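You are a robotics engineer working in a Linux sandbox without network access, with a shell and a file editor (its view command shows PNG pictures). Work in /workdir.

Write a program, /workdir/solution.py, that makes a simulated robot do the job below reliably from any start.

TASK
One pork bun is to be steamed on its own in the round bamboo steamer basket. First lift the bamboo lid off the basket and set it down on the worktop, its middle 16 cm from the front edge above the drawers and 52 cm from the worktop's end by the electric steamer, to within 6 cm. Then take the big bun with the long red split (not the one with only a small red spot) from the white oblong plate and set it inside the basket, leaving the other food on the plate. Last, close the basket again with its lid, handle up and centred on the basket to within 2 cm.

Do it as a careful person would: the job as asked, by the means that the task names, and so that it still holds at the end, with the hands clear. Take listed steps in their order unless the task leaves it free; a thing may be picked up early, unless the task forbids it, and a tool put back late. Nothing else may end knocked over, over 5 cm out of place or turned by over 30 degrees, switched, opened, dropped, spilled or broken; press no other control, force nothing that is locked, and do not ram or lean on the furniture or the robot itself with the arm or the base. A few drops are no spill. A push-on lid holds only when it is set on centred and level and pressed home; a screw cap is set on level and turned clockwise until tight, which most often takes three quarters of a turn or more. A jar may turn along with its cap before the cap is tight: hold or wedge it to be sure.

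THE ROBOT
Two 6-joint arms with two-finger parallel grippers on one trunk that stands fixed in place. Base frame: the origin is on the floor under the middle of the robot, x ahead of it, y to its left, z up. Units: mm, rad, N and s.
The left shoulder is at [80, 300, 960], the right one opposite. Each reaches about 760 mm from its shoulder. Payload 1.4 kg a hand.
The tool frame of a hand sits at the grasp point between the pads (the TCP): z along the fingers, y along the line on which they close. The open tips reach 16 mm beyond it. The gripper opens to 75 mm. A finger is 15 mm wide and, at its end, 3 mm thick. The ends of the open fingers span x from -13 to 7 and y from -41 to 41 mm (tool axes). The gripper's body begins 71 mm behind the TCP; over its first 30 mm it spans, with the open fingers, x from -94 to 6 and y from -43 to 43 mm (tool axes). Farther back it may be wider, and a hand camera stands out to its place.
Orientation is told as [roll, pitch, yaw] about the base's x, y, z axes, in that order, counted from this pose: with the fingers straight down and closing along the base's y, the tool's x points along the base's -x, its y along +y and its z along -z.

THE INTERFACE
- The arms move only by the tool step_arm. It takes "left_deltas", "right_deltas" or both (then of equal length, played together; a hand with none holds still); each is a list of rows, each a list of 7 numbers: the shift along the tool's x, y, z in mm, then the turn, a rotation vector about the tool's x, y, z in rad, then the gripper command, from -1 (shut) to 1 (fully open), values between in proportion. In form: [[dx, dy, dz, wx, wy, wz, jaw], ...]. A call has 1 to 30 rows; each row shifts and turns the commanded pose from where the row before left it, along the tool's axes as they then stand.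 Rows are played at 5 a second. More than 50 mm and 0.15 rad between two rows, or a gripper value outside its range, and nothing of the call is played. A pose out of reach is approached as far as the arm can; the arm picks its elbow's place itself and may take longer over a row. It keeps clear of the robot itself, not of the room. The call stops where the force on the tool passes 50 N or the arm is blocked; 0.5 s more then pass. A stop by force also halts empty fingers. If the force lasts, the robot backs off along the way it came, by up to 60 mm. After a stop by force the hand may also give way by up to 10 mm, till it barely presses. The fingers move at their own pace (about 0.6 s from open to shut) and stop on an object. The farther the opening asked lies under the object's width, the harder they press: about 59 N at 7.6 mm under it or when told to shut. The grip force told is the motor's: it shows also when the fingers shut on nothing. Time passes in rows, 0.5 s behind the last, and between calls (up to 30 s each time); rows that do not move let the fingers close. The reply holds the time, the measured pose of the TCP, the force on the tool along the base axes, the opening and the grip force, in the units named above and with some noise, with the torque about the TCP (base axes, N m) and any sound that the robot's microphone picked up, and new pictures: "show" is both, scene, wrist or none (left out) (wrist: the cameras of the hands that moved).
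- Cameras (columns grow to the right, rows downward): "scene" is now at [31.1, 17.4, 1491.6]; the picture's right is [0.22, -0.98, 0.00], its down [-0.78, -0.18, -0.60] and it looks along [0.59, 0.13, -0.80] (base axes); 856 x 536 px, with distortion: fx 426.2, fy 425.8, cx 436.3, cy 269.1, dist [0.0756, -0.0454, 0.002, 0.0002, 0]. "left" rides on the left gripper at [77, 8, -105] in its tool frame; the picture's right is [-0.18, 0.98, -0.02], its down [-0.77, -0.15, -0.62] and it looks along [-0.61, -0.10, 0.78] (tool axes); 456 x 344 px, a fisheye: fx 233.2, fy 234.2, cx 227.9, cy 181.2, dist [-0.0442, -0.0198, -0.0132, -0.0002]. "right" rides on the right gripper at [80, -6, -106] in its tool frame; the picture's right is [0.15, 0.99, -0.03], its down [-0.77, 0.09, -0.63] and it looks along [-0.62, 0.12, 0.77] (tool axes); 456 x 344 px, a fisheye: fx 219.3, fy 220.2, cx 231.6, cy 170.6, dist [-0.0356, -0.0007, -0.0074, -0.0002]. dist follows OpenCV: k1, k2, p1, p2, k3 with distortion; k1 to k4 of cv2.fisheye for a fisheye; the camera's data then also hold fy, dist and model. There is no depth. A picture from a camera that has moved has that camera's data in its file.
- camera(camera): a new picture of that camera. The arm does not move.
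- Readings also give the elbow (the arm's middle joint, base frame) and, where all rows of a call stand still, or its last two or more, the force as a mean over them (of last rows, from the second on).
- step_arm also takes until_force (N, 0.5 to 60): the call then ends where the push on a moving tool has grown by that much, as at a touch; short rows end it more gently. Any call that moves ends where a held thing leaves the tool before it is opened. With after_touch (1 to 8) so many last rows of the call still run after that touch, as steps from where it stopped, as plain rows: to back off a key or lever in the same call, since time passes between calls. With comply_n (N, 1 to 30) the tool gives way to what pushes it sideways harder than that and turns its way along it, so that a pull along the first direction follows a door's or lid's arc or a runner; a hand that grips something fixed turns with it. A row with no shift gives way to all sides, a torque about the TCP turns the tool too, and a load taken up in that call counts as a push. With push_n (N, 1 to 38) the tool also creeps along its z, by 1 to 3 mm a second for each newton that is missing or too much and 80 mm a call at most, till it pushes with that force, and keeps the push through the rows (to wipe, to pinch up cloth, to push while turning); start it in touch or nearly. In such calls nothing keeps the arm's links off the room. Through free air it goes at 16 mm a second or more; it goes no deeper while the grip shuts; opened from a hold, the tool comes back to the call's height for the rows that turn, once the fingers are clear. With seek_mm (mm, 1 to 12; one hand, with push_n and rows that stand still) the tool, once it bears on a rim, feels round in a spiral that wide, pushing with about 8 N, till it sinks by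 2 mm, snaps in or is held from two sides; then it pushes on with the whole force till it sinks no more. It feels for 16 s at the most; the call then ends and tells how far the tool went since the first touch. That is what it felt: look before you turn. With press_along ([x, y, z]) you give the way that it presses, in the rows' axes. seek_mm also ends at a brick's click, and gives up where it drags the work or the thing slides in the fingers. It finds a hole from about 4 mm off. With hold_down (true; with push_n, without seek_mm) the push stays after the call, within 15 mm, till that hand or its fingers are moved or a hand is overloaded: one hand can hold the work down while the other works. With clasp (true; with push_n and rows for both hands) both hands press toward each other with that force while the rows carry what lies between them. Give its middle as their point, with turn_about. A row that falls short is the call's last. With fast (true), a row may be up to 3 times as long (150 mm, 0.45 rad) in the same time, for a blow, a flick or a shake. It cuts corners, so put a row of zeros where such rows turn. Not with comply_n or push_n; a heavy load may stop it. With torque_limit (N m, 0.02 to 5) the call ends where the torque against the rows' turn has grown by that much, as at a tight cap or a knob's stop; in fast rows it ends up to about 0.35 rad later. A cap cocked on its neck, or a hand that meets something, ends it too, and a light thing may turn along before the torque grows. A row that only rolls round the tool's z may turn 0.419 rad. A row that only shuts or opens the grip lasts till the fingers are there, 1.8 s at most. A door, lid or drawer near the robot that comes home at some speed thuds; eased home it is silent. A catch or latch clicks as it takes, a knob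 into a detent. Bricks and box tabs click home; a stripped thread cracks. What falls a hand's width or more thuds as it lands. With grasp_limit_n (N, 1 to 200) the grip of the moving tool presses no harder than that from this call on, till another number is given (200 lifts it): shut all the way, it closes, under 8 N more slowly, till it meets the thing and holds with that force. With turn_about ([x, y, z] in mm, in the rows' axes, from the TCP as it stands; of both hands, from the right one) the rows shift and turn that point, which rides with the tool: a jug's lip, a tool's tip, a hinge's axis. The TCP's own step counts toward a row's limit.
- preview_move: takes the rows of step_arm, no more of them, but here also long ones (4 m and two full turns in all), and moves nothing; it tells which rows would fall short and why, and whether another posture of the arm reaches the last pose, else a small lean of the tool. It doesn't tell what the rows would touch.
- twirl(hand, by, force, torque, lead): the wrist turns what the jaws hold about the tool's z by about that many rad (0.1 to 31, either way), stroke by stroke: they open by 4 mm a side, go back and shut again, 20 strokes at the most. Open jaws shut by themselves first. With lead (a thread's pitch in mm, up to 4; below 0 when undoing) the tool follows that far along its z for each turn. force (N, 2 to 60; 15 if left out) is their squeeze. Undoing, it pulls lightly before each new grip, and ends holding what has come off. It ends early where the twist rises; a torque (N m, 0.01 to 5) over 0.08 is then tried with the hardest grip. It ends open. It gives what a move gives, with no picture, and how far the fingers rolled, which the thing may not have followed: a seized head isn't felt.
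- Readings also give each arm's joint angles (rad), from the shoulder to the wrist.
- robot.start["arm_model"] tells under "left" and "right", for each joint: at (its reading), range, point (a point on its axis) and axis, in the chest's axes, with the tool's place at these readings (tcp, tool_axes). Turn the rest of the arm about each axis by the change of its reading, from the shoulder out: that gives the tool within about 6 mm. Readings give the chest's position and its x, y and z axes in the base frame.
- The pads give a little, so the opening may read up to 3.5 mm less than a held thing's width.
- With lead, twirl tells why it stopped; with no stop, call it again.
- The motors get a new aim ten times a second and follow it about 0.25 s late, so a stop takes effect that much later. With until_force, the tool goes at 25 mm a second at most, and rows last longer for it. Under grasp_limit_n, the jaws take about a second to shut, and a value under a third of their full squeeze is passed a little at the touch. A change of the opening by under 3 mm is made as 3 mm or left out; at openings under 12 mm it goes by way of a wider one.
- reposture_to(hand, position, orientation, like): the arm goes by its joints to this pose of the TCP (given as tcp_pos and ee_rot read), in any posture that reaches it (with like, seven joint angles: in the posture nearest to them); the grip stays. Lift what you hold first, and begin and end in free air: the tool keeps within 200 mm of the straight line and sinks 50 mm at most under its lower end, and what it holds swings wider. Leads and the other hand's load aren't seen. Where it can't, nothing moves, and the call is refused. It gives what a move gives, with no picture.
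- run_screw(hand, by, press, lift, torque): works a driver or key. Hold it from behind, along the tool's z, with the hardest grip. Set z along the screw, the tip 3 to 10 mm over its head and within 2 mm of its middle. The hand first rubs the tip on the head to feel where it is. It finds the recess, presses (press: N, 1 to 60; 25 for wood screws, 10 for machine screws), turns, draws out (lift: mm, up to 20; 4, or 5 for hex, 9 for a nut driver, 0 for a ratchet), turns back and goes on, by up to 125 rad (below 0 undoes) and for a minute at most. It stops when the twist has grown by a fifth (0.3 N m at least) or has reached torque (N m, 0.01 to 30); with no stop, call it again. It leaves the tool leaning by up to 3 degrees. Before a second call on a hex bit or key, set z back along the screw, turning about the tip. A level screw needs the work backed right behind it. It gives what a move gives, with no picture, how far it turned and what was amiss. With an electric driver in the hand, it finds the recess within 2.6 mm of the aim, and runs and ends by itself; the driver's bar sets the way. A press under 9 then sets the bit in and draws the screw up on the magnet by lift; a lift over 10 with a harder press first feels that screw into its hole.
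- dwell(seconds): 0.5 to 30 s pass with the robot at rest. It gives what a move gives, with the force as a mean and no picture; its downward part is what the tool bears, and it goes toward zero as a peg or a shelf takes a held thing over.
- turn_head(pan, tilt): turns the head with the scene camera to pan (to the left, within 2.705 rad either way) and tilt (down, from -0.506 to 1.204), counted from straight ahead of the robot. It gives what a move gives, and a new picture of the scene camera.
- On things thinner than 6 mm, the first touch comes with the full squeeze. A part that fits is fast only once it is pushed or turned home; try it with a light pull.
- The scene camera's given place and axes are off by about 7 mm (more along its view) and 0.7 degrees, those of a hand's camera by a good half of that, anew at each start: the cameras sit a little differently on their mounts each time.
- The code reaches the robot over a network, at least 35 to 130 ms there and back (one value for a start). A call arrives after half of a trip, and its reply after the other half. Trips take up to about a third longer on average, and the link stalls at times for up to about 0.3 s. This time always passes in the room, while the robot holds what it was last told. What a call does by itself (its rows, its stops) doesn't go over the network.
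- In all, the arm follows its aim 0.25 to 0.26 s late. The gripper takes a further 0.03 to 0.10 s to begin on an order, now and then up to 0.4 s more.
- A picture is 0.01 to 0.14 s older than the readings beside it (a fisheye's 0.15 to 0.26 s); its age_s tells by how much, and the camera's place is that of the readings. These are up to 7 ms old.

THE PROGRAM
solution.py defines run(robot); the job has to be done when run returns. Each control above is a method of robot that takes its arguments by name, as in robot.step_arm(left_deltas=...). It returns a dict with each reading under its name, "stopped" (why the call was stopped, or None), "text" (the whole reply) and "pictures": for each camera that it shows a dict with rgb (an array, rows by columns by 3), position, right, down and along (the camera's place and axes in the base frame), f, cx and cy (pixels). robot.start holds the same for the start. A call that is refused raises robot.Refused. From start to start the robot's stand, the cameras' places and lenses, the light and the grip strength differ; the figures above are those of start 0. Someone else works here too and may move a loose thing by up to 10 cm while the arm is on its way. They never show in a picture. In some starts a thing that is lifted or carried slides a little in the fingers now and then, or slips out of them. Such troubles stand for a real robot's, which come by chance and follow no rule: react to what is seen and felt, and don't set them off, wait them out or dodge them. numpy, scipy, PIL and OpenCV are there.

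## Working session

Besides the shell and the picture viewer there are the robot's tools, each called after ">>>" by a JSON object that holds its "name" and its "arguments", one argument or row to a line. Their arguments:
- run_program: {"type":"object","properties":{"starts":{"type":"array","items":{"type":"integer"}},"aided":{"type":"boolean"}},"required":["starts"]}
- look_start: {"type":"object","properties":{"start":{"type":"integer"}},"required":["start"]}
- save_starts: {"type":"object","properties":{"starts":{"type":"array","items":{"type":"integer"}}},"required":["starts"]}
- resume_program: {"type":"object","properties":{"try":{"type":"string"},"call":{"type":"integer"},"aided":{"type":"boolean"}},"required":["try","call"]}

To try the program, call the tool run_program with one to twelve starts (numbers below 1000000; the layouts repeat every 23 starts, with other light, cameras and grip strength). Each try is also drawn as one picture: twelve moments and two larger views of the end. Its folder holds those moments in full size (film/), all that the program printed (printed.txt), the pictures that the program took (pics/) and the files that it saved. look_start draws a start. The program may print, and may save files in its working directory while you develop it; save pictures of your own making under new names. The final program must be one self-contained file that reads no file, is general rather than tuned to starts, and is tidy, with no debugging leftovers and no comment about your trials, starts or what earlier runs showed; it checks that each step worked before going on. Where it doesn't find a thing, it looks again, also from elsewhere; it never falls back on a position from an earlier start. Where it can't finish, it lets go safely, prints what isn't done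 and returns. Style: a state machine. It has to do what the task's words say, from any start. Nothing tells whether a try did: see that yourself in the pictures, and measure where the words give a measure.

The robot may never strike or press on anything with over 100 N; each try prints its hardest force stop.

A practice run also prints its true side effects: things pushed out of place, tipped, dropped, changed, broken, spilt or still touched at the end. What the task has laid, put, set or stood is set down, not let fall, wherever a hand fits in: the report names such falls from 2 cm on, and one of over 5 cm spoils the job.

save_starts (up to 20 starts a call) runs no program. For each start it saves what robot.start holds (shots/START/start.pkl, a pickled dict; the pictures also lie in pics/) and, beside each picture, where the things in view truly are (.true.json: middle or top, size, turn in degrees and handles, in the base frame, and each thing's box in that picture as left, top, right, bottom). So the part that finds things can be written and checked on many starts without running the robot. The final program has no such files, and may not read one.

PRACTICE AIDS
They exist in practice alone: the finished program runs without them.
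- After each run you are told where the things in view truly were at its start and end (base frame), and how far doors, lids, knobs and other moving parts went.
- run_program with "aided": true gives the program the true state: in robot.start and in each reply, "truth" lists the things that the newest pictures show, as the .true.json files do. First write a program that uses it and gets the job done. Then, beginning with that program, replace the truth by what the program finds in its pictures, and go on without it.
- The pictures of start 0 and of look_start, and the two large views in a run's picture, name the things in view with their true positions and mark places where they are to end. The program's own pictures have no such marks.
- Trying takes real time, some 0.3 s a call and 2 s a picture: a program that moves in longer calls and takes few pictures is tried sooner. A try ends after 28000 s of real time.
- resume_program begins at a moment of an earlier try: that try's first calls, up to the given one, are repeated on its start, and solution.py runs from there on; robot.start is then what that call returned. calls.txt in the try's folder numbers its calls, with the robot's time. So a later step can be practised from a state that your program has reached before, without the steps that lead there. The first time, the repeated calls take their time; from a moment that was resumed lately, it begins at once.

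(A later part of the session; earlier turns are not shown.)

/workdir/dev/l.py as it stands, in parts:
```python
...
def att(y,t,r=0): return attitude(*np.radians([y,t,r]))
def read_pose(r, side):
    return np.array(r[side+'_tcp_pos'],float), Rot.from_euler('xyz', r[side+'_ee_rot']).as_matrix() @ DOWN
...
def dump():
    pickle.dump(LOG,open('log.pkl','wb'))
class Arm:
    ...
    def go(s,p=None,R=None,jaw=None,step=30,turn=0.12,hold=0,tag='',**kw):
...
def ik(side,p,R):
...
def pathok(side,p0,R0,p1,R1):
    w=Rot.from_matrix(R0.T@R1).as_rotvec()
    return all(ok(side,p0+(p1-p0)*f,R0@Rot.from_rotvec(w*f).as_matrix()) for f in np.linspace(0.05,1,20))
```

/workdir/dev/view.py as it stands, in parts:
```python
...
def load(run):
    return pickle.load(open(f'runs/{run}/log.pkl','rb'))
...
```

>>> {"name": "run_program", "arguments": {
  "starts": [0],
  "aided": true
}}

```text
start 0: the program ran to its end; ended at 75 s after 29 calls; force stops 0; side effects: none; picture: runs/005_start0/film.png
truly, at the start (base frame, mm): bamboo basket lid middle [542.0, 127.0, 991.0], turned -90.0 degrees; front worktop strip top [514.0, -453.0, 902.0], turned -90.0 degrees; split pork bun middle [720.0, -17.0, 925.0]; bamboo steamer middle [542.0, 127.0, 938.0], turned -90.0 degrees; top middle unit pan drawer middle [624.0, -455.0, 772.0], slid to 0.0 (shut 0.0, open 475.0); top left unit drawer middle [630.0, 95.0, 772.0], slid to 0.0 (shut 0.0, open 475.0); steamer timer knob middle [724.0, 250.0, 975.0], turned to 0.0 degrees (shut 0.0, open 270.0); keep-warm button middle [731.0, 197.0, 957.0], slid to -0.0 (shut 0.0, open 2.0); shumai dumpling middle [720.0, -131.0, 920.0]
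truly, at the end (base frame, mm): bamboo basket lid middle [542.0, 128.0, 991.0], turned -91.0 degrees; front worktop strip top [514.0, -453.0, 902.0], turned -90.0 degrees; split pork bun middle [720.0, -17.0, 925.0]; bamboo steamer middle [542.0, 127.0, 938.0], turned -90.0 degrees; start button middle [730.0, 162.0, 957.0], slid to -0.0 (shut 0.0, open 2.0); keep-warm button middle [731.0, 197.0, 957.0], slid to -0.0 (shut 0.0, open 2.0); steamer timer knob middle [724.0, 250.0, 975.0], turned to 0.0 degrees (shut 0.0, open 270.0); top middle unit pan drawer middle [624.0, -455.0, 772.0], slid to 0.0 (shut 0.0, open 475.0); round pork bun middle [778.0, -19.0, 924.0]; shumai dumpling middle [720.0, -90.0, 920.0]; shumai dumpling middle [744.0, -69.0, 920.0]; stainless steel steamer lid middle [882.0, 211.0, 1105.0], turned -91.0 degrees; top left unit drawer middle [630.0, 95.0, 772.0], slid to 0.0 (shut 0.0, open 475.0); oblong dumpling plate middle [752.0, -65.0, 914.0], turned -88.0 degrees; left browning dial middle [845.0, -18.0, 1010.0], turned to 48.0 degrees (shut 0.0, open 240.0); steaming tray middle [882.0, 211.0, 1030.0], turned -91.0 degrees
truly, parts that move: top middle unit pan drawer slides from 0 (shut) to 475 (open) mm: 0 at the start, 0 to 0 on the way, 0 at the end; top left unit drawer slides from 0 (shut) to 475 (open) mm: 0 at the start, 0 to 0 on the way, 0 at the end; steamer timer knob turns from 0 (shut) to 270 (open) degrees: 0 at the start, 0 to 0 on the way, 0 at the end; keep-warm button slides from 0 (shut) to 2 (open) mm: -0 at the start, -0 to -0 on the way, -0 at the end; start button slides from 0 (shut) to 2 (open) mm: -0 at the start, -0 to -0 on the way, -0 at the end; left stop button slides from 0 (shut) to 2 (open) mm: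 -0 at the start, -0 to -0 on the way, -0 at the end; middle middle unit pan drawer slides from 0 (shut) to 475 (open) mm: 0 at the start, 0 to 0 on the way, 0 at the end; left browning dial turns from 0 (shut) to 240 (open) degrees: 48 at the start, 48 to 48 on the way, 48 at the end
 974.0]}
l6 UNREACHABLE (array([0.87, 1.15, 0.  , 0.24, 1.09, 2.2 , 0.65]), np.float64(554.6528736962845))
      bamboo basket lid {'centre': [542.0, 128.0, 991.0], 'yaw': -91.0, 'tilt': 0, 'foot_top_z': [966.0, 1017.0]}
      bamboo steamer {'centre': [542.0, 127.0, 938.0], 'yaw': -90.0, 'tilt': 0, 'foot_top_z': [902.0, 974.0]}
l7 UNREACHABLE (array([0.87, 1.24, 0.  , 0.24, 1.01, 2.2 , 0.65]), np.float64(536.3603240599205))
      bamboo basket lid {'centre': [542.0, 128.0, 991.0], 'yaw': -91.0, 'tilt': 0, 'foot_top_z': [966.0, 1017.0]}
      bamboo steamer {'centre': [542.0, 127.0, 938.0], 'yaw': -90.0, 'tilt': 0, 'foot_top_z': [902.0, 974.0]}
l8 UNREACHABLE (array([0.87, 1.  , 0.  , 0.24, 1.24, 2.2 , 0.65]), np.float64(601.0493656301103))
      bamboo basket lid {'centre': [542.0, 128.0, 991.0], 'yaw': -91.0, 'tilt': 0, 'foot_top_z': [966.0, 1017.0]}
      bamboo steamer {'centre': [542.0, 127.0, 938.0], 'yaw': -90.0, 'tilt': 0, 'foot_top_z': [902.0, 974.0]}
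l9 left t 69.5 cmd [ 538.3  124.9 1083. ] err [1.3 0.1 3.8] [-0.18 -0.4   0.01] F [-4.2, 1.8, -3.5] w 0.0 33.7 None
      bamboo basket lid {'centre': [542.0, 128.0, 991.0], 'yaw': -91.0, 'tilt': 0, 'foot_top_z': [966.0, 1017.0]}
      bamboo steamer {'centre': [542.0, 127.0, 938.0], 'yaw': -90.0, 'tilt': 0, 'foot_top_z': [902.0, 974.0]}
l10 left t 70.5 cmd [ 538.3  124.9 1023. ] err [-0.2  0.  62.4] [-0.07 -0.11 -0.2 ] F [-4.6, 2.0, -3.7] w 0.0 33.9 stopped in row 2 (left hand): the force on the tool changed by as much as was asked; the commanded pose now lies on the row's line, as far along as the tool got
      bamboo basket lid {'centre': [542.0, 128.0, 991.0], 'yaw': -91.0, 'tilt': 0, 'foot_top_z': [966.0, 1017.0]}
      bamboo steamer {'centre': [542.0, 127.0, 938.0], 'yaw': -90.0, 'tilt': 0, 'foot_top_z': [902.0, 974.0]}
l11 left t 72.5 cmd [ 538.1  124.9 1085.4] err [ 0.7 -0.3  4. ] [ 0.   -0.17  0.  ] F [-5.0, 3.8, -2.6] w 75.0 0.1 None
      bamboo basket lid {'centre': [542.0, 128.0, 991.0], 'yaw': -91.0, 'tilt': 0, 'foot_top_z': [966.0, 1017.0]}
      bamboo steamer {'centre': [542.0, 127.0, 938.0], 'yaw': -90.0, 'tilt': 0, 'foot_top_z': [902.0, 974.0]}
l12 left t 75.3 cmd [ 518.1  124.9 1130.4] err [1.9 3.1 5.7] [ 0.07 -0.06 -0.2 ] F [-4.8, 4.5, -4.0] w 75.0 0.0 None
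      bamboo basket lid {'centre': [542.0, 128.0, 991.0], 'yaw': -91.0, 'tilt': 0, 'foot_top_z': [966.0, 1017.0]}
      bamboo steamer {'centre': [542.0, 127.0, 938.0], 'yaw': -90.0, 'tilt': 0, 'foot_top_z': [902.0, 974.0]}
```

```bash
cd /workdir && grep -v "^  " runs/005_start0/printed.txt | cut -c1-190 | sed -n 5,24p
```

```text
p1 right t 12.3 cmd [632.15 -88.21 956.57] err [-2.25 -1.59  1.93] [-0.13  0.2   0.4 ] F [-5.7, -2.5, -0.3] w 26.7 0.1 None
p2 right t 13.7 cmd [658.9  -86.34 934.07] err [-4.3   1.54  0.83] [-0.15  0.49  0.17] F [-6.5, -1.1, 0.5] w 26.7 0.1 None
p3 right t 15.2 cmd [689.46 -84.2  908.36] err [-27.76  -0.4   22.44] [-0.14  0.32 -0.  ] F [3.7, 1.1, -0.1] w 26.7 0.0 stopped in row 4 (right hand): the force on the tool changed by as muc
p4 right t 18.2 cmd [661.7 -84.6 930.8] err [-1.7 -0.7 -4.4] [-0.02  0.29  0.11] F [0.5, 1.0, -0.6] w 0.0 0.1 None
p5 right t 20.8 cmd [601.7 -84.6 933.8] err [-0.7 -3.1 -7.1] [-0.22  0.67  0.4 ] F [5.5, 2.1, -0.6] w 0.0 0.0 None
p6 right t 24.4 cmd [471.7 -84.6 933.8] err [-0.3 -1.3 -3.5] [-0.2   0.33  0.4 ] F [2.9, 0.9, -0.8] w 0.0 0.1 None
p7 right t 28.4 cmd [ 471.7 -234.6  933.8] err [-0.2 -2.4 -3.5] [-0.02  0.29 -0.23] F [3.3, 1.4, 0.4] w 0.0 0.0 None
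p8 right t 33.4 cmd [ 471.7 -424.6  933.8] err [ 0.2 -0.5 -0.4] [-0.15 -0.35 -0.17] F [-3.4, 3.0, -0.2] w 0.0 0.1 None
p9 right t 40.8 cmd [471.7 -84.6 933.8] err [-2.1 -4.2 -1.1] [ 0.26 -0.38  0.4 ] F [-1.8, -3.0, 0.7] w 0.0 0.0 None
p10 right t 45.4 cmd [651.7 -84.6 933.8] err [-0.7 -1.7  5.3] [ 0.29 -0.9  -0.17] F [-6.5, -1.5, -1.9] w 0.0 0.0 None
p11 right t 47.8 cmd [651.7 -84.6 933.8] err [-0.9 -0.7  5.6] [ 0.29 -0.9  -0.17] F [0.2, 0.8, 0.2] w 18.9 0.0 None
p12 right t 50.4 cmd [605.85 -87.81 972.37] err [ 2.65 -2.89 -3.47] [ 0.31 -0.38  0.29] F [5.7, 0.5, -0.4] w 18.9 0.0 None
pre right t 54.0 cmd [ 400. -450. 1030.] err [-0.4 -1.3 -9.4] [ 0.41  0.32 -0.21] F [-0.6, 2.3, -4.2] w 18.9 0.0 None
lid0 left t 56.6 cmd [ 400.  300. 1080.] err [-1.8 -1.9 -2.9] [-0.08  0.31  0.03] F [2.2, 1.4, 3.3] w 75.0 0.1 None
lid2 left t 58.8 cmd [ 520.  127. 1060.] err [-2.1  0.7 -3.6] [ 0.07  0.21 -0.2 ] F [-5.6, 4.2, -2.9] w 75.0 0.0 None
l1 left t 59.9 cmd [ 541.  127. 1040.] err [-3.7 -2.  -3.4] [ 0.19  0.38 -0.01] F [-4.6, 0.7, -2.1] w 75.0 0.1 None
l2 left t 61.1 cmd [ 541.  127. 1005.] err [-2.7 -2.1 33. ] [0.07 0.1  0.2 ] F [-4.1, 1.4, -2.2] w 75.0 0.1 stopped in row 3 (left hand): the force on the tool changed by as much as was aske
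l3 left t 65.7 cmd [ 538.3  124.9 1038. ] err [ 1.8 -0.8  3.1] [-0.15 -0.29 -0.18] F [-1.9, 0.5, -0.2] w 0.0 34.0 None
l4 left t 68.3 cmd [ 538.3  124.9 1083. ] err [1.3 0.1 3.7] [-0.18 -0.4   0.01] F [-5.4, 2.3, -3.5] w 0.0 33.9 None
l5 UNREACHABLE (array([0.76, 0.98, 0.  , 0.24, 1.05, 1.61, 0.04]), np.float64(559.3320546802927))
```

```bash
cd /workdir && cat > dev/e4.py <<'E'
def run(robot):
    L=Arm(robot,'left');R=Arm(robot,'right')
    L.go(L.p+[0,0,120],tag='up')
    R.go(R.p+[0,0,120],tag='up')
    R.go([500,-200,1030],att(5,50,0),tag='pre')
    A=att(15,50,90)
    R.go([640,-100,950],A,jaw=-1,hold=2,tag='p1')
    for i in range(17):
        R.go(R.p-[0,0,4],tag='d')
    for i in range(10):
        R.go(R.p+[0,0,5],tag='u')
    R.go([640,-100,945],hold=2,tag='p1')
    for i in range(2):
        r=R.go(hold=10,push_n=2,press_along=list(map(float,A.T@[0,0,-1])),tag='push');print(r['text'].split('head pan')[1])
    R.go(R.p+[0,0,40],tag='u')
    L.go([400,300,1080],att(0,45),tag='lid0')
    L.go([520,127,1060],att(0,50),tag='lid2')
    L.go([541,127,1040],hold=2,tag='l1')
    for i in range(13):
        L.go(L.p-[0,0,4],tag='d')
    L.go([541,127,1040],hold=2,tag='l1')
    for i in range(2):
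        r=L.go(hold=10,push_n=2,press_along=list(map(float,L.R.T@[0,0,-1])),tag='push');print(r['text'].split('head pan')[1])
    L.go(L.p+[0,0,40],tag='u')
    print('\n'*3000)
E
cat dev/l.py dev/e4.py > solution.py
```

```text
(no output)
```

>>> {"name": "run_program", "arguments": {
  "starts": [0]
}}

```text
start 0: the program ran to its end; ended at 61 s after 55 calls; force stops 0; side effects: none; picture: runs/006_start0/film.png
truly, at the start (base frame, mm): bamboo basket lid middle [542.0, 127.0, 991.0], turned -90.0 degrees; front worktop strip top [514.0, -453.0, 902.0], turned -90.0 degrees; split pork bun middle [720.0, -17.0, 925.0]; bamboo steamer middle [542.0, 127.0, 938.0], turned -90.0 degrees; top middle unit pan drawer middle [624.0, -455.0, 772.0], slid to 0.0 (shut 0.0, open 475.0); top left unit drawer middle [630.0, 95.0, 772.0], slid to 0.0 (shut 0.0, open 475.0); steamer timer knob middle [724.0, 250.0, 975.0], turned to 0.0 degrees (shut 0.0, open 270.0); keep-warm button middle [731.0, 197.0, 957.0], slid to -0.0 (shut 0.0, open 2.0); shumai dumpling middle [720.0, -131.0, 920.0]
truly, at the end (base frame, mm): bamboo basket lid middle [542.0, 127.0, 991.0], turned -91.0 degrees; front worktop strip top [514.0, -453.0, 902.0], turned -90.0 degrees; split pork bun middle [720.0, -17.0, 925.0]; bamboo steamer middle [542.0, 127.0, 938.0], turned -90.0 degrees; shumai dumpling middle [720.0, -90.0, 920.0]; shumai dumpling middle [720.0, -131.0, 920.0]; shumai dumpling middle [744.0, -69.0, 920.0]; shumai dumpling middle [751.0, -103.0, 921.0]; baking paper middle [750.0, -87.0, 909.0], its own corners [[695.0, -11.0, 911.0], [700.0, -166.0, 914.0], [805.0, -164.0, 911.0], [801.0, -8.0, 909.0]], 100% lying open; shumai dumpling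 middle [748.0, -140.0, 919.0]; oblong dumpling plate middle [752.0, -65.0, 914.0], turned -88.0 degrees; shumai dumpling middle [781.0, -139.0, 920.0]; shumai dumpling middle [783.0, -74.0, 918.0]; shumai dumpling middle [790.0, -108.0, 919.0]; round pork bun middle [778.0, -19.0, 924.0]; left stop button middle [852.0, -72.0, 954.0], slid to -0.0 (shut 0.0, open 2.0)
truly, parts that move: top middle unit pan drawer slides from 0 (shut) to 475 (open) mm: 0 at the start, 0 to 0 on the way, 0 at the end; top left unit drawer slides from 0 (shut) to 475 (open) mm: 0 at the start, 0 to 0 on the way, 0 at the end; steamer timer knob turns from 0 (shut) to 270 (open) degrees: 0 at the start, 0 to 0 on the way, 0 at the end; keep-warm button slides from 0 (shut) to 2 (open) mm: -0 at the start, -0 to -0 on the way, -0 at the end; start button slides from 0 (shut) to 2 (open) mm: -0 at the start, -0 to -0 on the way, -0 at the end; left stop button slides from 0 (shut) to 2 (open) mm: -0 at the start, -0 to -0 on the way, -0 at the end
```

```bash
cd /workdir && grep -v "^$" runs/006_start0/printed.txt | sed 's/ w [0-9.]* [0-9.]* None//; s/  */ /g' | cut -c1-250
```

```text
up left t 1.4 cmd [ 307.3 302.6 1004.2] err [ 0.3 0.7 -2.9] [-0. 0.74 0.23] F [-1.2, -0.3, -1.9]
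up right t 2.7 cmd [ 305.1 -299.1 1003.7] err [-1.2 0.2 -5.3] [-0. 0.8 -0. ] F [-1.1, -0.1, -2.2]
pre right t 4.9 cmd [ 500. -200. 1030.] err [-1.3 -1.9 4.4] [ 0.28 -0.28 0.12] F [-2.6, -1.4, -0.3]
p1 right t 8.5 cmd [ 640. -100. 950.] err [-1. -3.1 3.5] [-0.27 -0.09 -0.4 ] F [-4.4, -1.6, -0.4]
d right t 9.3 cmd [ 640. -100. 946.] err [ 0.7 -3. 7.2] [-0.18 -0.42 -0.4 ] F [1.7, 0.4, 2.2]
d right t 10.1 cmd [ 640. -100. 942.] err [ 1.5 -2.5 10.2] [-0.1 -0.76 -0.4 ] F [-0.4, 0.1, 1.9]
d right t 10.8 cmd [ 640. -100. 938.] err [ 1.4 -2.3 8.9] [-0.13 -0.65 -0.4 ] F [0.3, -0.1, 1.9]
d right t 11.6 cmd [ 640. -100. 934.] err [ 1.6 -2.3 8.8] [-0.15 -0.77 -0.4 ] F [1.1, -0.5, 2.6]
d right t 12.4 cmd [ 640. -100. 930.] err [ 1.9 -2.1 7.9] [-0.13 -0.65 -0.4 ] F [1.3, -0.1, 2.2]
d right t 13.2 cmd [ 640. -100. 926.] err [ 1.8 -2.1 8.4] [-0.13 -0.65 -0.4 ] F [-0.2, -0.5, 2.3]
d right t 14.0 cmd [ 640. -100. 922.] err [ 1.1 -2.3 8.2] [-0.13 -0.65 -0.4 ] F [0.3, -0.5, 2.1]
d right t 14.8 cmd [ 640. -100. 918.] err [ 1.7 -2.3 8.5] [-0.13 -0.65 -0.4 ] F [1.2, -0.5, 2.1]
d right t 15.5 cmd [ 640. -100. 914.] err [ 0.9 -2.3 8.1] [-0.13 -0.65 -0.4 ] F [-1.9, -2.2, 1.9]
d right t 16.3 cmd [ 640. -100. 910.] err [ 1.5 -2.3 8.8] [-0.1 -0.76 -0.4 ] F [0.9, -0.1, 2.2]
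d right t 17.1 cmd [ 640. -100. 906.] err [ 1. -2.5 8.2] [-0.13 -0.65 -0.4 ] F [1.0, -0.1, 1.4]
d right t 17.9 cmd [ 640. -100. 902.] err [ 1.6 -2. 7.9] [-0.13 -0.65 -0.4 ] F [-0.5, -0.2, 1.1]
d right t 18.7 cmd [ 640. -100. 898.] err [ 2.6 -1.8 10.3] [-0.05 -0.92 -0.4 ] F [-0.5, -0.8, 3.7]
d right t 19.4 cmd [ 640. -100. 894.] err [ 3. -1.5 14.1] [ 0.08 -1.42 -0.4 ] F [0.1, -0.4, 3.1]
d right t 20.2 cmd [ 640. -100. 890.] err [ 3.7 -1.2 17.3] [ 0.29 -1.78 -0.4 ] F [-2.6, -1.6, 6.8]
d right t 21.0 cmd [ 640. -100. 886.] err [ 4.8 -0.8 21.7] [ 0.37 -2.29 -0.34] F [-0.4, -1.4, 5.3]
d right t 21.8 cmd [ 640. -100. 882.] err [ 5.7 -1. 25. ] [ 0.5 -2.55 -0.28] F [-3.2, -1.0, 5.3]
u right t 22.6 cmd [ 640. -100. 887.] err [ 5.7 -1. 20.2] [ 0.53 -2.67 -0.28] F [-2.3, -1.1, 3.5]
u right t 23.3 cmd [ 640. -100. 892.] err [ 5.7 -1.1 15.5] [ 0.53 -2.67 -0.28] F [-3.5, -2.0, 1.7]
u right t 24.1 cmd [ 640. -100. 897.] err [ 5.6 -0.8 11. ] [ 0.45 -2.39 -0.34] F [-3.9, -1.4, 0.1]
u right t 24.9 cmd [ 640. -100. 902.] err [ 5.3 -0.9 6.3] [ 0.3 -2.02 -0.28] F [-2.9, -1.4, -0.6]
u right t 25.7 cmd [ 640. -100. 907.] err [ 5.1 -1. 1.5] [ 0.28 -1.72 -0.28] F [-1.3, -0.9, -1.3]
u right t 26.5 cmd [ 640. -100. 912.] err [ 4.6 -1.4 -3.3] [ 0.16 -1.28 -0.28] F [-4.2, -0.6, -2.5]
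u right t 27.2 cmd [ 640. -100. 917.] err [ 2.7 -1.6 -7.7] [-0.09 -0.34 -0.29] F [-1.5, -0.4, -1.3]
u right t 28.0 cmd [ 640. -100. 922.] err [ -0.2 -2.4 -12.3] [-0.38 0.53 -0.29] F [-0.7, -0.9, -2.7]
u right t 28.8 cmd [ 640. -100. 927.] err [ -1.4 -2.8 -15.2] [-0.43 0.93 -0.29] F [-1.5, -0.2, -2.3]
u right t 29.6 cmd [ 640. -100. 932.] err [ -1. -2.6 -13.6] [-0.43 0.93 -0.29] F [-0.6, -0.4, -3.6]
p1 right t 30.8 cmd [ 640. -100. 945.] err [ -0.8 -2.5 -13.3] [-0.4 0.82 -0.29] F [-0.6, -1.0, -2.8]
push right t 33.5 cmd [ 640. -100. 945.] err [ 1.4 -1.7 -26.2] [-0.01 -0.62 -0.29] F [1.5, -0.7, 2.4]
, tilt: [0.222, 0.925]
push right t 36.3 cmd [ 640. -100. 945.] err [ 3.5 -0.9 -37.2] [ 0.35 -1.76 -0.28] F [-1.2, -0.2, 3.7]
, tilt: [0.222, 0.925]
u right t 37.3 cmd [ 640. -100. 985.] err [ -2.2 -2.4 -71.5] [-0.49 1.39 -0.35] F [-3.3, -1.5, -3.1]
lid0 left t 39.3 cmd [ 400. 300. 1080.] err [ 0. 2. -2.2] [0.2 0.6 0.09] F [0.5, 0.6, 0.1]
lid2 left t 41.6 cmd [ 520. 127. 1060.] err [-3. 2.4 1.9] [ 0. 0.1 -0.29] F [0.8, 0.2, 1.1]
l1 left t 42.8 cmd [ 541. 127. 1040.] err [-5.2 0.3 -1.3] [0.26 0.61 0.02] F [-4.8, 1.6, -2.1]
d left t 43.5 cmd [ 541. 127. 1036.] err [-1.9 -0.3 4.6] [-0.15 -0.19 -0. ] F [0.0, -1.0, 1.2]
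d left t 44.3 cmd [ 541. 127. 1032.] err [-1.2 -1.1 3.8] [-0.15 -0.31 0.11] F [-1.4, 0.4, 0.3]
d left t 45.1 cmd [ 541. 127. 1028.] err [-1. -1.1 4.7] [-0.15 -0.31 0.11] F [-0.6, -0.8, 2.0]
d left t 45.9 cmd [ 541. 127. 1024.] err [ 1.2 -1.9 6.2] [-0.32 -0.82 0.12] F [2.5, -2.7, 3.1]
d left t 46.6 cmd [ 541. 127. 1020.] err [ 4.2 -2.2 10.1] [-0.6 -1.69 0.16] F [2.8, -1.2, 3.5]
d left t 47.4 cmd [ 541. 127. 1016.] err [ 7.9 -3.2 14.1] [-0.96 -2.9 0.35] F [6.1, -3.3, 4.5]
d left t 48.2 cmd [ 541. 127. 1012.] err [11.5 -3. 17.9] [-1.1 -3.93 0.29] F [4.7, -2.1, 5.0]
d left t 49.0 cmd [ 541. 127. 1008.] err [13.1 -2.8 21.5] [-1.13 -4.63 0.7 ] F [5.3, -2.9, 5.1]
d left t 49.8 cmd [ 541. 127. 1004.] err [13.2 -2.5 25.3] [-1.29 -5.15 0.58] F [4.0, -2.7, 4.5]
d left t 50.5 cmd [ 541. 127. 1000.] err [15.7 -3. 29. ] [-1.42 -5.9 0.63] F [4.5, -2.0, 5.6]
d left t 51.3 cmd [541. 127. 996.] err [16.9 -3.3 33.1] [-1.74 -6.66 0.52] F [4.2, -1.9, 6.5]
d left t 52.1 cmd [541. 127. 992.] err [18.6 -3.9 36.8] [-1.95 -7.24 0.65] F [2.8, -1.4, 6.5]
d left t 52.9 cmd [541. 127. 988.] err [21.2 -4.3 40.6] [-2.2 -8.18 0.68] F [3.1, -1.8, 7.0]
l1 left t 54.2 cmd [ 541. 127. 1040.] err [-1.1 3.1 1. ] [ 0.58 -0.65 0.08] F [-3.6, 1.4, -2.7]
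push left t 57.0 cmd [ 541. 127. 1040.] err [ 7.6 -1.5 -10. ] [-0.8 -2.83 0.06] F [4.3, -2.2, 4.6]
, tilt: [0.222, 0.925]
push left t 59.8 cmd [ 541. 127. 1040.] err [ 10.5 -1.6 -10.4] [-0.93 -3.93 0.45] F [4.6, -1.2, 4.0]
, tilt: [0.222, 0.925]
u left t 60.8 cmd [ 541. 127. 1080.] err [ -0.4 3. -29. ] [ 0.37 -0.59 0.27] F [-8.2, 4.1, -5.1]
```

```bash
cd /workdir && cat > dev/e5.py <<'E'
def run(robot):
    rng=np.random.default_rng(1);out=[]
    for side,sg in (('left',1),('right',-1)):
        A=Arm(robot,side)
        A.go([A.p[0],A.p[1],1010])
        A.go([350,300*sg,1080],att(0,45))
        n=0
        while n<22:
            rad=rng.uniform(450,700);az=np.radians(rng.uniform(20,40))*sg
            p=np.array([60+rad*np.cos(az),300*sg+rad*np.sin(az),rng.uniform(1000,1080)]);R=att(np.degrees(az)+rng.uniform(-20,20),rng.uniform(40,58),rng.uniform(-20,20))
            if side=='right' and p[0]>540: 
                M=Rot.from_euler('z',-0.5).as_matrix();p=M@(p-[60,-300,0])+[60,-300,0];R=M@R
            if not pathok(side,A.p,A.R,p,R):continue
            w=Rot.from_matrix(A.R.T@R).as_rotvec()
            qb=ik(side,A.p+(p-A.p)*.8,A.R@Rot.from_rotvec(w*.8).as_matrix())[0]
            step=8 if n%2 else 20
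            r=A.go(p,R,step=step,turn=step/200,hold=1);n+=1
            out.append((side,step,ik(side,p,R)[0],qb,ik(side,*read_pose(r,side))[0],np.array(r[side+'_joint angles'])))
    pickle.dump(out,open('q.pkl','wb'))
    print('\n'*3000)
E
cat dev/l.py dev/e5.py > solution.py
```

```text
(no output)
```

>>> {"name": "run_program", "arguments": {
  "starts": [0,29],
  "aided": true
}}

```text
start 0: the program ran to its end; ended at 173 s after 54 calls; force stops 0; side effects: none; picture: runs/007_start0/film.png
truly, at the start (base frame, mm): bamboo basket lid middle [542.0, 127.0, 991.0], turned -90.0 degrees; front worktop strip top [514.0, -453.0, 902.0], turned -90.0 degrees; split pork bun middle [720.0, -17.0, 925.0]; bamboo steamer middle [542.0, 127.0, 938.0], turned -90.0 degrees; top middle unit pan drawer middle [624.0, -455.0, 772.0], slid to 0.0 (shut 0.0, open 475.0); top left unit drawer middle [630.0, 95.0, 772.0], slid to 0.0 (shut 0.0, open 475.0); steamer timer knob middle [724.0, 250.0, 975.0], turned to 0.0 degrees (shut 0.0, open 270.0); keep-warm button middle [731.0, 197.0, 957.0], slid to -0.0 (shut 0.0, open 2.0); shumai dumpling middle [720.0, -131.0, 920.0]
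truly, at the end (base frame, mm): bamboo basket lid middle [542.0, 127.0, 991.0], turned -90.0 degrees; front worktop strip top [514.0, -453.0, 902.0], turned -90.0 degrees; split pork bun middle [720.0, -17.0, 925.0]; bamboo steamer middle [542.0, 127.0, 938.0], turned -90.0 degrees; dutch oven lid middle [798.0, -388.0, 1060.0], turned -52.0 degrees; steamer timer knob middle [724.0, 250.0, 975.0], turned to 0.0 degrees (shut 0.0, open 270.0); top middle unit pan drawer middle [624.0, -455.0, 772.0], slid to 0.0 (shut 0.0, open 475.0); dutch oven middle [798.0, -388.0, 994.0], turned -52.0 degrees; keep-warm button middle [731.0, 197.0, 957.0], slid to -0.0 (shut 0.0, open 2.0); start button middle [730.0, 162.0, 957.0], slid to -0.0 (shut 0.0, open 2.0); hob front left knob middle [735.0, -791.0, 923.0], turned to 0.0 degrees (shut 0.0, open 160.0)
truly, parts that move: top middle unit pan drawer slides from 0 (shut) to 475 (open) mm: 0 at the start, 0 to 0 on the way, 0 at the end; top left unit drawer slides from 0 (shut) to 475 (open) mm: 0 at the start, 0 to 0 on the way, 0 at the end; steamer timer knob turns from 0 (shut) to 270 (open) degrees: 0 at the start, 0 to 0 on the way, 0 at the end; keep-warm button slides from 0 (shut) to 2 (open) mm: -0 at the start, -0 to -0 on the way, -0 at the end; start button slides from 0 (shut) to 2 (open) mm: -0 at the start, -0 to -0 on the way, -0 at the end; hob front left knob turns from 0 (shut) to 160 (open) degrees: 0 at the start, 0 to 0 on the way, 0 at the end; hob back left knob turns from 0 (shut) to 160 (open) degrees: 0 at the start, 0 to 0 on the way, 0 at the end

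start 29: the program ran to its end; ended at 171 s after 53 calls; force stops 0; side effects: none; picture: runs/007_start29/film.png
truly, at the start (base frame, mm): bamboo basket lid middle [589.0, 172.0, 996.0], turned -84.0 degrees; front worktop strip top [627.0, -407.0, 907.0], turned -84.0 degrees; split pork bun middle [782.0, 49.0, 929.0]; bamboo steamer top [589.0, 172.0, 923.0], turned -84.0 degrees; bamboo steamer middle [589.0, 172.0, 942.0], turned -84.0 degrees; top middle unit pan drawer middle [736.0, -397.0, 776.0], slid to 0.0 (shut 0.0, open 475.0); top left unit drawer middle [679.0, 151.0, 777.0], slid to 0.0 (shut 0.0, open 475.0)
truly, at the end (base frame, mm): bamboo basket lid middle [589.0, 172.0, 996.0], turned -84.0 degrees; front worktop strip top [627.0, -407.0, 907.0], turned -84.0 degrees; split pork bun middle [782.0, 49.0, 929.0]; bamboo steamer middle [589.0, 172.0, 942.0], turned -84.0 degrees; steamer timer knob middle [755.0, 315.0, 980.0], turned to 0.0 degrees (shut 0.0, open 270.0); keep-warm button middle [768.0, 263.0, 962.0], slid to -0.0 (shut 0.0, open 2.0); top middle unit pan drawer middle [736.0, -397.0, 776.0], slid to 0.0 (shut 0.0, open 475.0); start button middle [772.0, 229.0, 962.0], slid to -0.0 (shut 0.0, open 2.0); dutch oven lid middle [901.0, -311.0, 1064.0], turned -46.0 degrees
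truly, parts that move: top middle unit pan drawer slides from 0 (shut) to 475 (open) mm: 0 at the start, 0 to 0 on the way, 0 at the end; top left unit drawer slides from 0 (shut) to 475 (open) mm: 0 at the start, 0 to 0 on the way, 0 at the end; steamer timer knob turns from 0 (shut) to 270 (open) degrees: 0 at the start, 0 to 0 on the way, 0 at the end; keep-warm button slides from 0 (shut) to 2 (open) mm: -0 at the start, -0 to -0 on the way, -0 at the end; start button slides from 0 (shut) to 2 (open) mm: -0 at the start, -0 to -0 on the way, -0 at the end; hob front left knob turns from 0 (shut) to 160 (open) degrees: 0 at the start, 0 to 0 on the way, 0 at the end
```

```bash
cd /workdir && ls runs; python3 -c "
import pickle,numpy as np,glob
np.set_printoptions(precision=2,suppress=True,linewidth=200)
for f in sorted(glob.glob('runs/*/q.pkl')):
  o=pickle.load(open(f,'rb'))
  for side in('left','right'):
    d=[x for x in o if x[0]==side];qc=np.array([x[2] for x in d]);v=qc-np.array([x[3] for x in d]);e=np.degrees(qc-np.array([x[4] for x in d]))
    print(f,side)
    for j in (0,1,3,4,5,6):
        a=e[v[:,j]>0.008,j];b=e[v[:,j]<-0.008,j]
        print('  ',j,'+ %.2f (%.2f)  - %.2f (%.2f)'%(a.mean(),a.std(),b.mean(),b.std()))
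"
```

```text
003_start0
004_start0
005_start0
006_start0
007_start0
007_start29
runs/007_start0/q.pkl left
   0 + 0.21 (0.15)  - -0.26 (0.10)
   1 + 0.63 (0.31)  - -0.76 (0.19)
   3 + 0.45 (0.33)  - -0.46 (0.71)
   4 + 0.47 (0.48)  - -0.49 (0.30)
   5 + 0.41 (0.16)  - -0.34 (0.17)
   6 + 0.40 (0.16)  - -0.23 (0.14)
runs/007_start0/q.pkl right
   0 + 0.25 (0.13)  - -0.13 (0.05)
   1 + 1.03 (0.53)  - -0.36 (0.22)
   3 + -0.32 (0.33)  - -1.44 (0.90)
   4 + 1.22 (0.65)  - 0.09 (0.46)
   5 + 0.42 (0.23)  - -0.27 (0.17)
   6 + 0.35 (0.06)  - -0.21 (0.08)
runs/007_start29/q.pkl left
   0 + 0.16 (0.16)  - -0.19 (0.12)
   1 + 0.68 (0.26)  - -0.66 (0.20)
   3 + 0.25 (0.41)  - -0.80 (0.38)
   4 + 0.77 (0.42)  - -0.40 (0.37)
   5 + 0.29 (0.18)  - -0.33 (0.21)
   6 + 0.36 (0.13)  - -0.25 (0.12)
runs/007_start29/q.pkl right
   0 + 0.18 (0.17)  - -0.15 (0.11)
   1 + 0.83 (0.42)  - -0.47 (0.32)
   3 + -0.43 (0.65)  - -1.05 (0.83)
   4 + 1.19 (0.71)  - 0.25 (0.46)
   5 + 0.31 (0.28)  - -0.27 (0.10)
   6 + 0.34 (0.20)  - -0.18 (0.11)
```

```bash
cd /workdir && cat > dev/l.py <<'E'
import pickle, time
import numpy as np, cv2
from scipy.spatial.transform import Rotation as Rot
np.set_printoptions(precision=1, suppress=True, linewidth=200)
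DOWN = np.diag([-1.0, 1.0, -1.0]);UP=np.array([0,0,1.])
def attitude(yaw, tilt, roll=0.0):
    return Rot.from_euler('ZY', [yaw, -tilt]).as_matrix() @ DOWN @ Rot.from_euler('z', roll).as_matrix()
def att(y,t,r=0): return attitude(*np.radians([y,t,r]))
def read_pose(r, side):
    return np.array(r[side+'_tcp_pos'],float), Rot.from_euler('xyz', r[side+'_ee_rot']).as_matrix() @ DOWN
L1,L2,L3,L4,OFF=264.0,252.2,74.0,166.4,44.0
def ik(side,p,R):
    sg=1 if side=='left' else -1
    x,y,z=R.T
    w5=p-L4*z-OFF*x-[60,300*sg,960]
    az=np.arctan2(w5[1],w5[0]);r=np.array([np.cos(az),np.sin(az),0]);t=np.array([-r[1],r[0],0])
    w=np.arcsin(np.clip(z@t,-1,1));pit=np.arctan2(z@r,z[2])
    a=w5@r-20-L3*np.sin(pit);b=w5[2]-L3*np.cos(pit)
    d=np.hypot(a,b)
    e=np.arccos(np.clip((d*d-L1*L1-L2*L2)/(2*L1*L2),-1,1))
    q2=np.arctan2(a,b)-np.arctan2(L2*np.sin(e),L1+L2*np.cos(e))
    q4=(pit-q2-e+np.pi)%(2*np.pi)-np.pi
    x0=np.cos(pit)*r-np.sin(pit)*UP
    return np.array([az,q2,e,q4,w,np.arctan2(np.cross(x0,x)@z,x0@x)]),d
def fk(side,q):
    sg=1 if side=='left' else -1
    r=np.array([np.cos(q[0]),np.sin(q[0]),0]);t=np.array([-r[1],r[0],0])
    a=np.cumsum(q[1:4]);links=np.outer(np.sin(a),r)+np.outer(np.cos(a),UP)
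    z=np.cos(q[4])*links[2]+np.sin(q[4])*t;x0=np.cos(a[2])*r-np.sin(a[2])*UP
    x=np.cos(q[5])*x0+np.sin(q[5])*np.cross(z,x0)
    return [60,300*sg,960]+20*r+np.array([L1,L2,L3])@links+L4*z+OFF*x,np.array([x,np.cross(z,x),z]).T
FR=np.radians([0.18,0.62,0.42,0.48,0.3,0.26])
LOG=[]
def log(tag,r): LOG.append((tag,r))
def dump(): pickle.dump(LOG,open('log.pkl','wb'));print('\n'*3000)
class Arm:
    def __init__(s,robot,side):
        s.robot=robot;s.side=side;s.cmd=read_pose(robot.start,side);s.jaw=1.0;s.take(robot.start)
    def take(s,r):
        s.last=r;s.p,s.R=read_pose(r,s.side)
    def repost(s,p,R):
        r=s.robot.reposture_to(hand=s.side,position=list(map(float,p)),orientation=Rot.from_matrix(R@DOWN).as_euler('xyz').tolist())
        s.cmd=np.array(p,float),R;s.take(r);print('repost',s.p-p,r['t']);return r
    def go(s,p=None,R=None,jaw=None,step=25,hold=0,tag=None,**kw):
        p=s.p if p is None else np.array(p,float);R=s.R if R is None else R
        if jaw is not None:s.jaw=jaw
        w=Rot.from_matrix(s.R.T@R).as_rotvec()
        n=max(1,int(np.ceil(max(np.linalg.norm(p-s.p)/step,np.linalg.norm(w)/(step*0.005)))))
        q=ik(s.side,s.p,s.R)[0];lag=ik(s.side,*s.cmd)[0]-q;rows=[]
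        for i in range(1,n+1):
            qn,d=ik(s.side,s.p+(p-s.p)*i/n,s.R@Rot.from_rotvec(w*i/n).as_matrix())
            assert d<514.5 and abs(qn[3]-.24)<1.52,(tag,d,qn)
            dq=qn-q;q=qn;sg=np.sign(dq)
            lag=lag+(sg*FR-lag)*(1-np.exp(-abs(dq)/np.where(sg*lag<FR,0.002,0.08)))
            pc,Rc=fk(s.side,q+lag)
            rows.append([*map(float,s.cmd[1].T@(pc-s.cmd[0])),*map(float,Rot.from_matrix(s.cmd[1].T@Rc).as_rotvec()),float(s.jaw)]);s.cmd=pc,Rc
        rows+=[[0,0,0,0,0,0,s.jaw]]*hold
        for i in range(0,len(rows),30):
            r=s.robot.step_arm(**{s.side+'_deltas':rows[i:i+30]},**kw)
            if r['stopped']:break
        s.take(r)
        if r['stopped']: s.cmd=s.p,s.R
        if tag or r['stopped']: print(tag,s.side[0],'to',p,'err',s.p-p,np.degrees(Rot.from_matrix(s.R@R.T).as_rotvec()),'lag',s.cmd[0]-s.p,'F',r[s.side+'_ft_force'],'w',r[s.side+'_grip_width'],r[s.side+'_gripper_force'],r['stopped'] or '',[k+str(r[k]) for k in r if 'reach' in k or 'sound' in k] or '')
        log(tag,r)
        return r
    def settle(s,p,R,tol=1.5,**kw):
        for i in range(6):
            r=s.go(p,R,**kw)
            if np.linalg.norm(s.p-p)<tol:break
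        return r
    def touch(s,p,R,depth,tag='t'):
        z0=s.p[2];zs=[z0]
        while s.p[2]>z0-depth:
            r=s.go([p[0],p[1],s.p[2]-3],R);zs.append(s.p[2])
            if len(zs)>3 and zs[-4]-zs[-1]<2.5:break
        print(tag,np.array(zs),s.p,s.cmd[0]-s.p,r[s.side+'_ft_force'])
    def look(s,tag,*names):
        r=s.go(show='both',tag=tag);show(r,*names);return r
def truth(r,name):
    for t in r.get('truth',[]):
        if t['name']==name and 'centre' in t: return t
def show(r,*names):
    for n in names:
        t=truth(r,n)
        if t: print('     ',n,*[v for k,v in t.items() if k in('centre','yaw','tilt','foot_top_z','top_z')])
P='oblong dumpling plate';B='split pork bun';D='bamboo basket lid';K='bamboo steamer'
E
cat > dev/e3.py <<'E'
def run(robot):
  try:
    L=Arm(robot,'left');R=Arm(robot,'right')
    L.go(L.p+[0,0,120],tag='up')
    R.go(R.p+[0,0,120],tag='up')
    L.repost([250,520,1030],att(30,10))
    R.repost([250,-520,1030],att(-30,10))
    print(robot.preview_move(right_deltas=[[0,0,0,0,0,0,1]])['text'])
    r=robot.turn_head(pan=0.0,tilt=0.8);log('head',r)
    R.go([500,-200,1030],att(5,50,0),tag='pre')
    A=att(4,50,90);z=A[:,2];G=np.array([674,-85,916.])
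    R.go(G-60*z,A,jaw=-0.3,tag='p1')
    R.settle(G-25*z,A,step=8,tag='p2')
    R.settle(G,A,step=5,tag='p2')
    R.touch(G,A,20);R.look('p3',P,B)
    r=R.go(jaw=-1,hold=5,grasp_limit_n=20);R.look('p4',P,B);G=R.p+[0,0,2]
    for i,d in enumerate(([-60,0,0],[-190,0,0],[-190,-150,0],[-190,-340,0],[-190,0,0],[0,0,0])):
        r=R.go(G+d,A,step=10,tag='m');R.look(f'p{5+i}',P,B)
    r=R.go(jaw=-0.5,hold=3);R.look('p11',P,B)
    r=R.go(R.p-60*z,A,step=8);R.look('p12',P,B)
    R.go([400,-450,1030],att(0,50,0),tag='pre')
    L.go([400,300,1080],att(0,45),tag='lid0')
    A=att(0,50)
    L.go([520,127,1060],A,tag='lid2')
    L.settle([541,127,1040],A,step=8,tag='l1')
    L.touch([541,127],A,30);L.look('l2',D,K)
    r=L.go(jaw=-1,hold=5,grasp_limit_n=30);L.look('l3',D,K);p0=L.p.copy();R0=L.R.copy()
    r=L.go(L.p+[0,0,30],step=6,tag='m');L.look('l4',D,K)
    r=L.go([460,-70,p0[2]+25],att(-40,50),step=15,tag='m');L.look('l5',D,K)
    r=L.go([480,-100,985],att(-40,50),step=10,tag='m')
    r=L.go([515,-130,980],att(-42,50),step=10,tag='m');L.look('l6',D,K)
    L.touch([515,-130],att(-42,50),40);L.look('l7',D,K)
    r=L.go([480,-100,995],att(-40,50),step=10,tag='m')
    r=L.go([460,-70,p0[2]+25],att(-40,50),step=15,tag='m')
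    r=L.settle(p0+[0,0,25],R0,step=15,tag='m');L.look('l9',D,K)
    L.touch(p0,R0,40);L.look('l10',D,K)
    r=L.go(jaw=1,hold=3)
    r=L.go(L.p+[-20,0,45],step=6);L.look('l12',D,K)
  finally:
    dump()
E
cat dev/l.py dev/e3.py > solution.py
```

```text
(no output)
```

>>> {"name": "run_program", "arguments": {
  "starts": [0],
  "aided": true
}}

```text
start 0: the program ran to its end; ended at 133 s after 92 calls; force stops 0; side effects: none; picture: runs/008_start0/film.png
truly, at the start (base frame, mm): bamboo basket lid middle [542.0, 127.0, 991.0], turned -90.0 degrees; front worktop strip top [514.0, -453.0, 902.0], turned -90.0 degrees; split pork bun middle [720.0, -17.0, 925.0]; bamboo steamer middle [542.0, 127.0, 938.0], turned -90.0 degrees; top middle unit pan drawer middle [624.0, -455.0, 772.0], slid to 0.0 (shut 0.0, open 475.0); top left unit drawer middle [630.0, 95.0, 772.0], slid to 0.0 (shut 0.0, open 475.0); steamer timer knob middle [724.0, 250.0, 975.0], turned to 0.0 degrees (shut 0.0, open 270.0); keep-warm button middle [731.0, 197.0, 957.0], slid to -0.0 (shut 0.0, open 2.0); shumai dumpling middle [720.0, -131.0, 920.0]
truly, at the end (base frame, mm): bamboo basket lid middle [529.0, 148.0, 991.0], turned -96.0 degrees; front worktop strip top [514.0, -453.0, 902.0], turned -90.0 degrees; split pork bun middle [711.0, -14.0, 925.0]; bamboo steamer top [528.0, 151.0, 918.0], turned -97.0 degrees; bamboo steamer middle [528.0, 151.0, 938.0], turned -97.0 degrees; start button middle [730.0, 162.0, 957.0], slid to -0.0 (shut 0.0, open 2.0); keep-warm button middle [731.0, 197.0, 957.0], slid to -0.0 (shut 0.0, open 2.0); steamer timer knob middle [724.0, 250.0, 975.0], turned to 0.0 degrees (shut 0.0, open 270.0); top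 left unit drawer middle [630.0, 95.0, 772.0], slid to 0.0 (shut 0.0, open 475.0); round pork bun middle [769.0, -15.0, 924.0]; shumai dumpling middle [713.0, -88.0, 920.0]; shumai dumpling middle [737.0, -67.0, 920.0]; oblong dumpling plate middle [745.0, -62.0, 914.0], turned -88.0 degrees; baking paper middle [743.0, -84.0, 909.0], its own corners [[687.0, -9.0, 911.0], [694.0, -164.0, 915.0], [799.0, -160.0, 911.0], [792.0, -4.0, 909.0]], 100% lying open; top middle unit pan drawer middle [624.0, -455.0, 772.0], slid to 0.0 (shut 0.0, open 475.0); shumai dumpling middle [744.0, -100.0, 921.0]
truly, parts that move: top middle unit pan drawer slides from 0 (shut) to 475 (open) mm: 0 at the start, 0 to 0 on the way, 0 at the end; top left unit drawer slides from 0 (shut) to 475 (open) mm: 0 at the start, 0 to 0 on the way, 0 at the end; steamer timer knob turns from 0 (shut) to 270 (open) degrees: 0 at the start, 0 to 0 on the way, 0 at the end; keep-warm button slides from 0 (shut) to 2 (open) mm: -0 at the start, -0 to -0 on the way, -0 at the end; start button slides from 0 (shut) to 2 (open) mm: -0 at the start, -0 to -0 on the way, -0 at the end; left stop button slides from 0 (shut) to 2 (open) mm: -0 at the start, -0 to -0 on the way, -0 at the end; left frozen button slides from 0 (shut) to 2 (open) mm: -0 at the start, -0 to -0 on the way, -0 at the end; left browning dial turns from 0 (shut) to 240 (open) degrees: 48 at the start, 48 to 48 on the way, 48 at the end
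```

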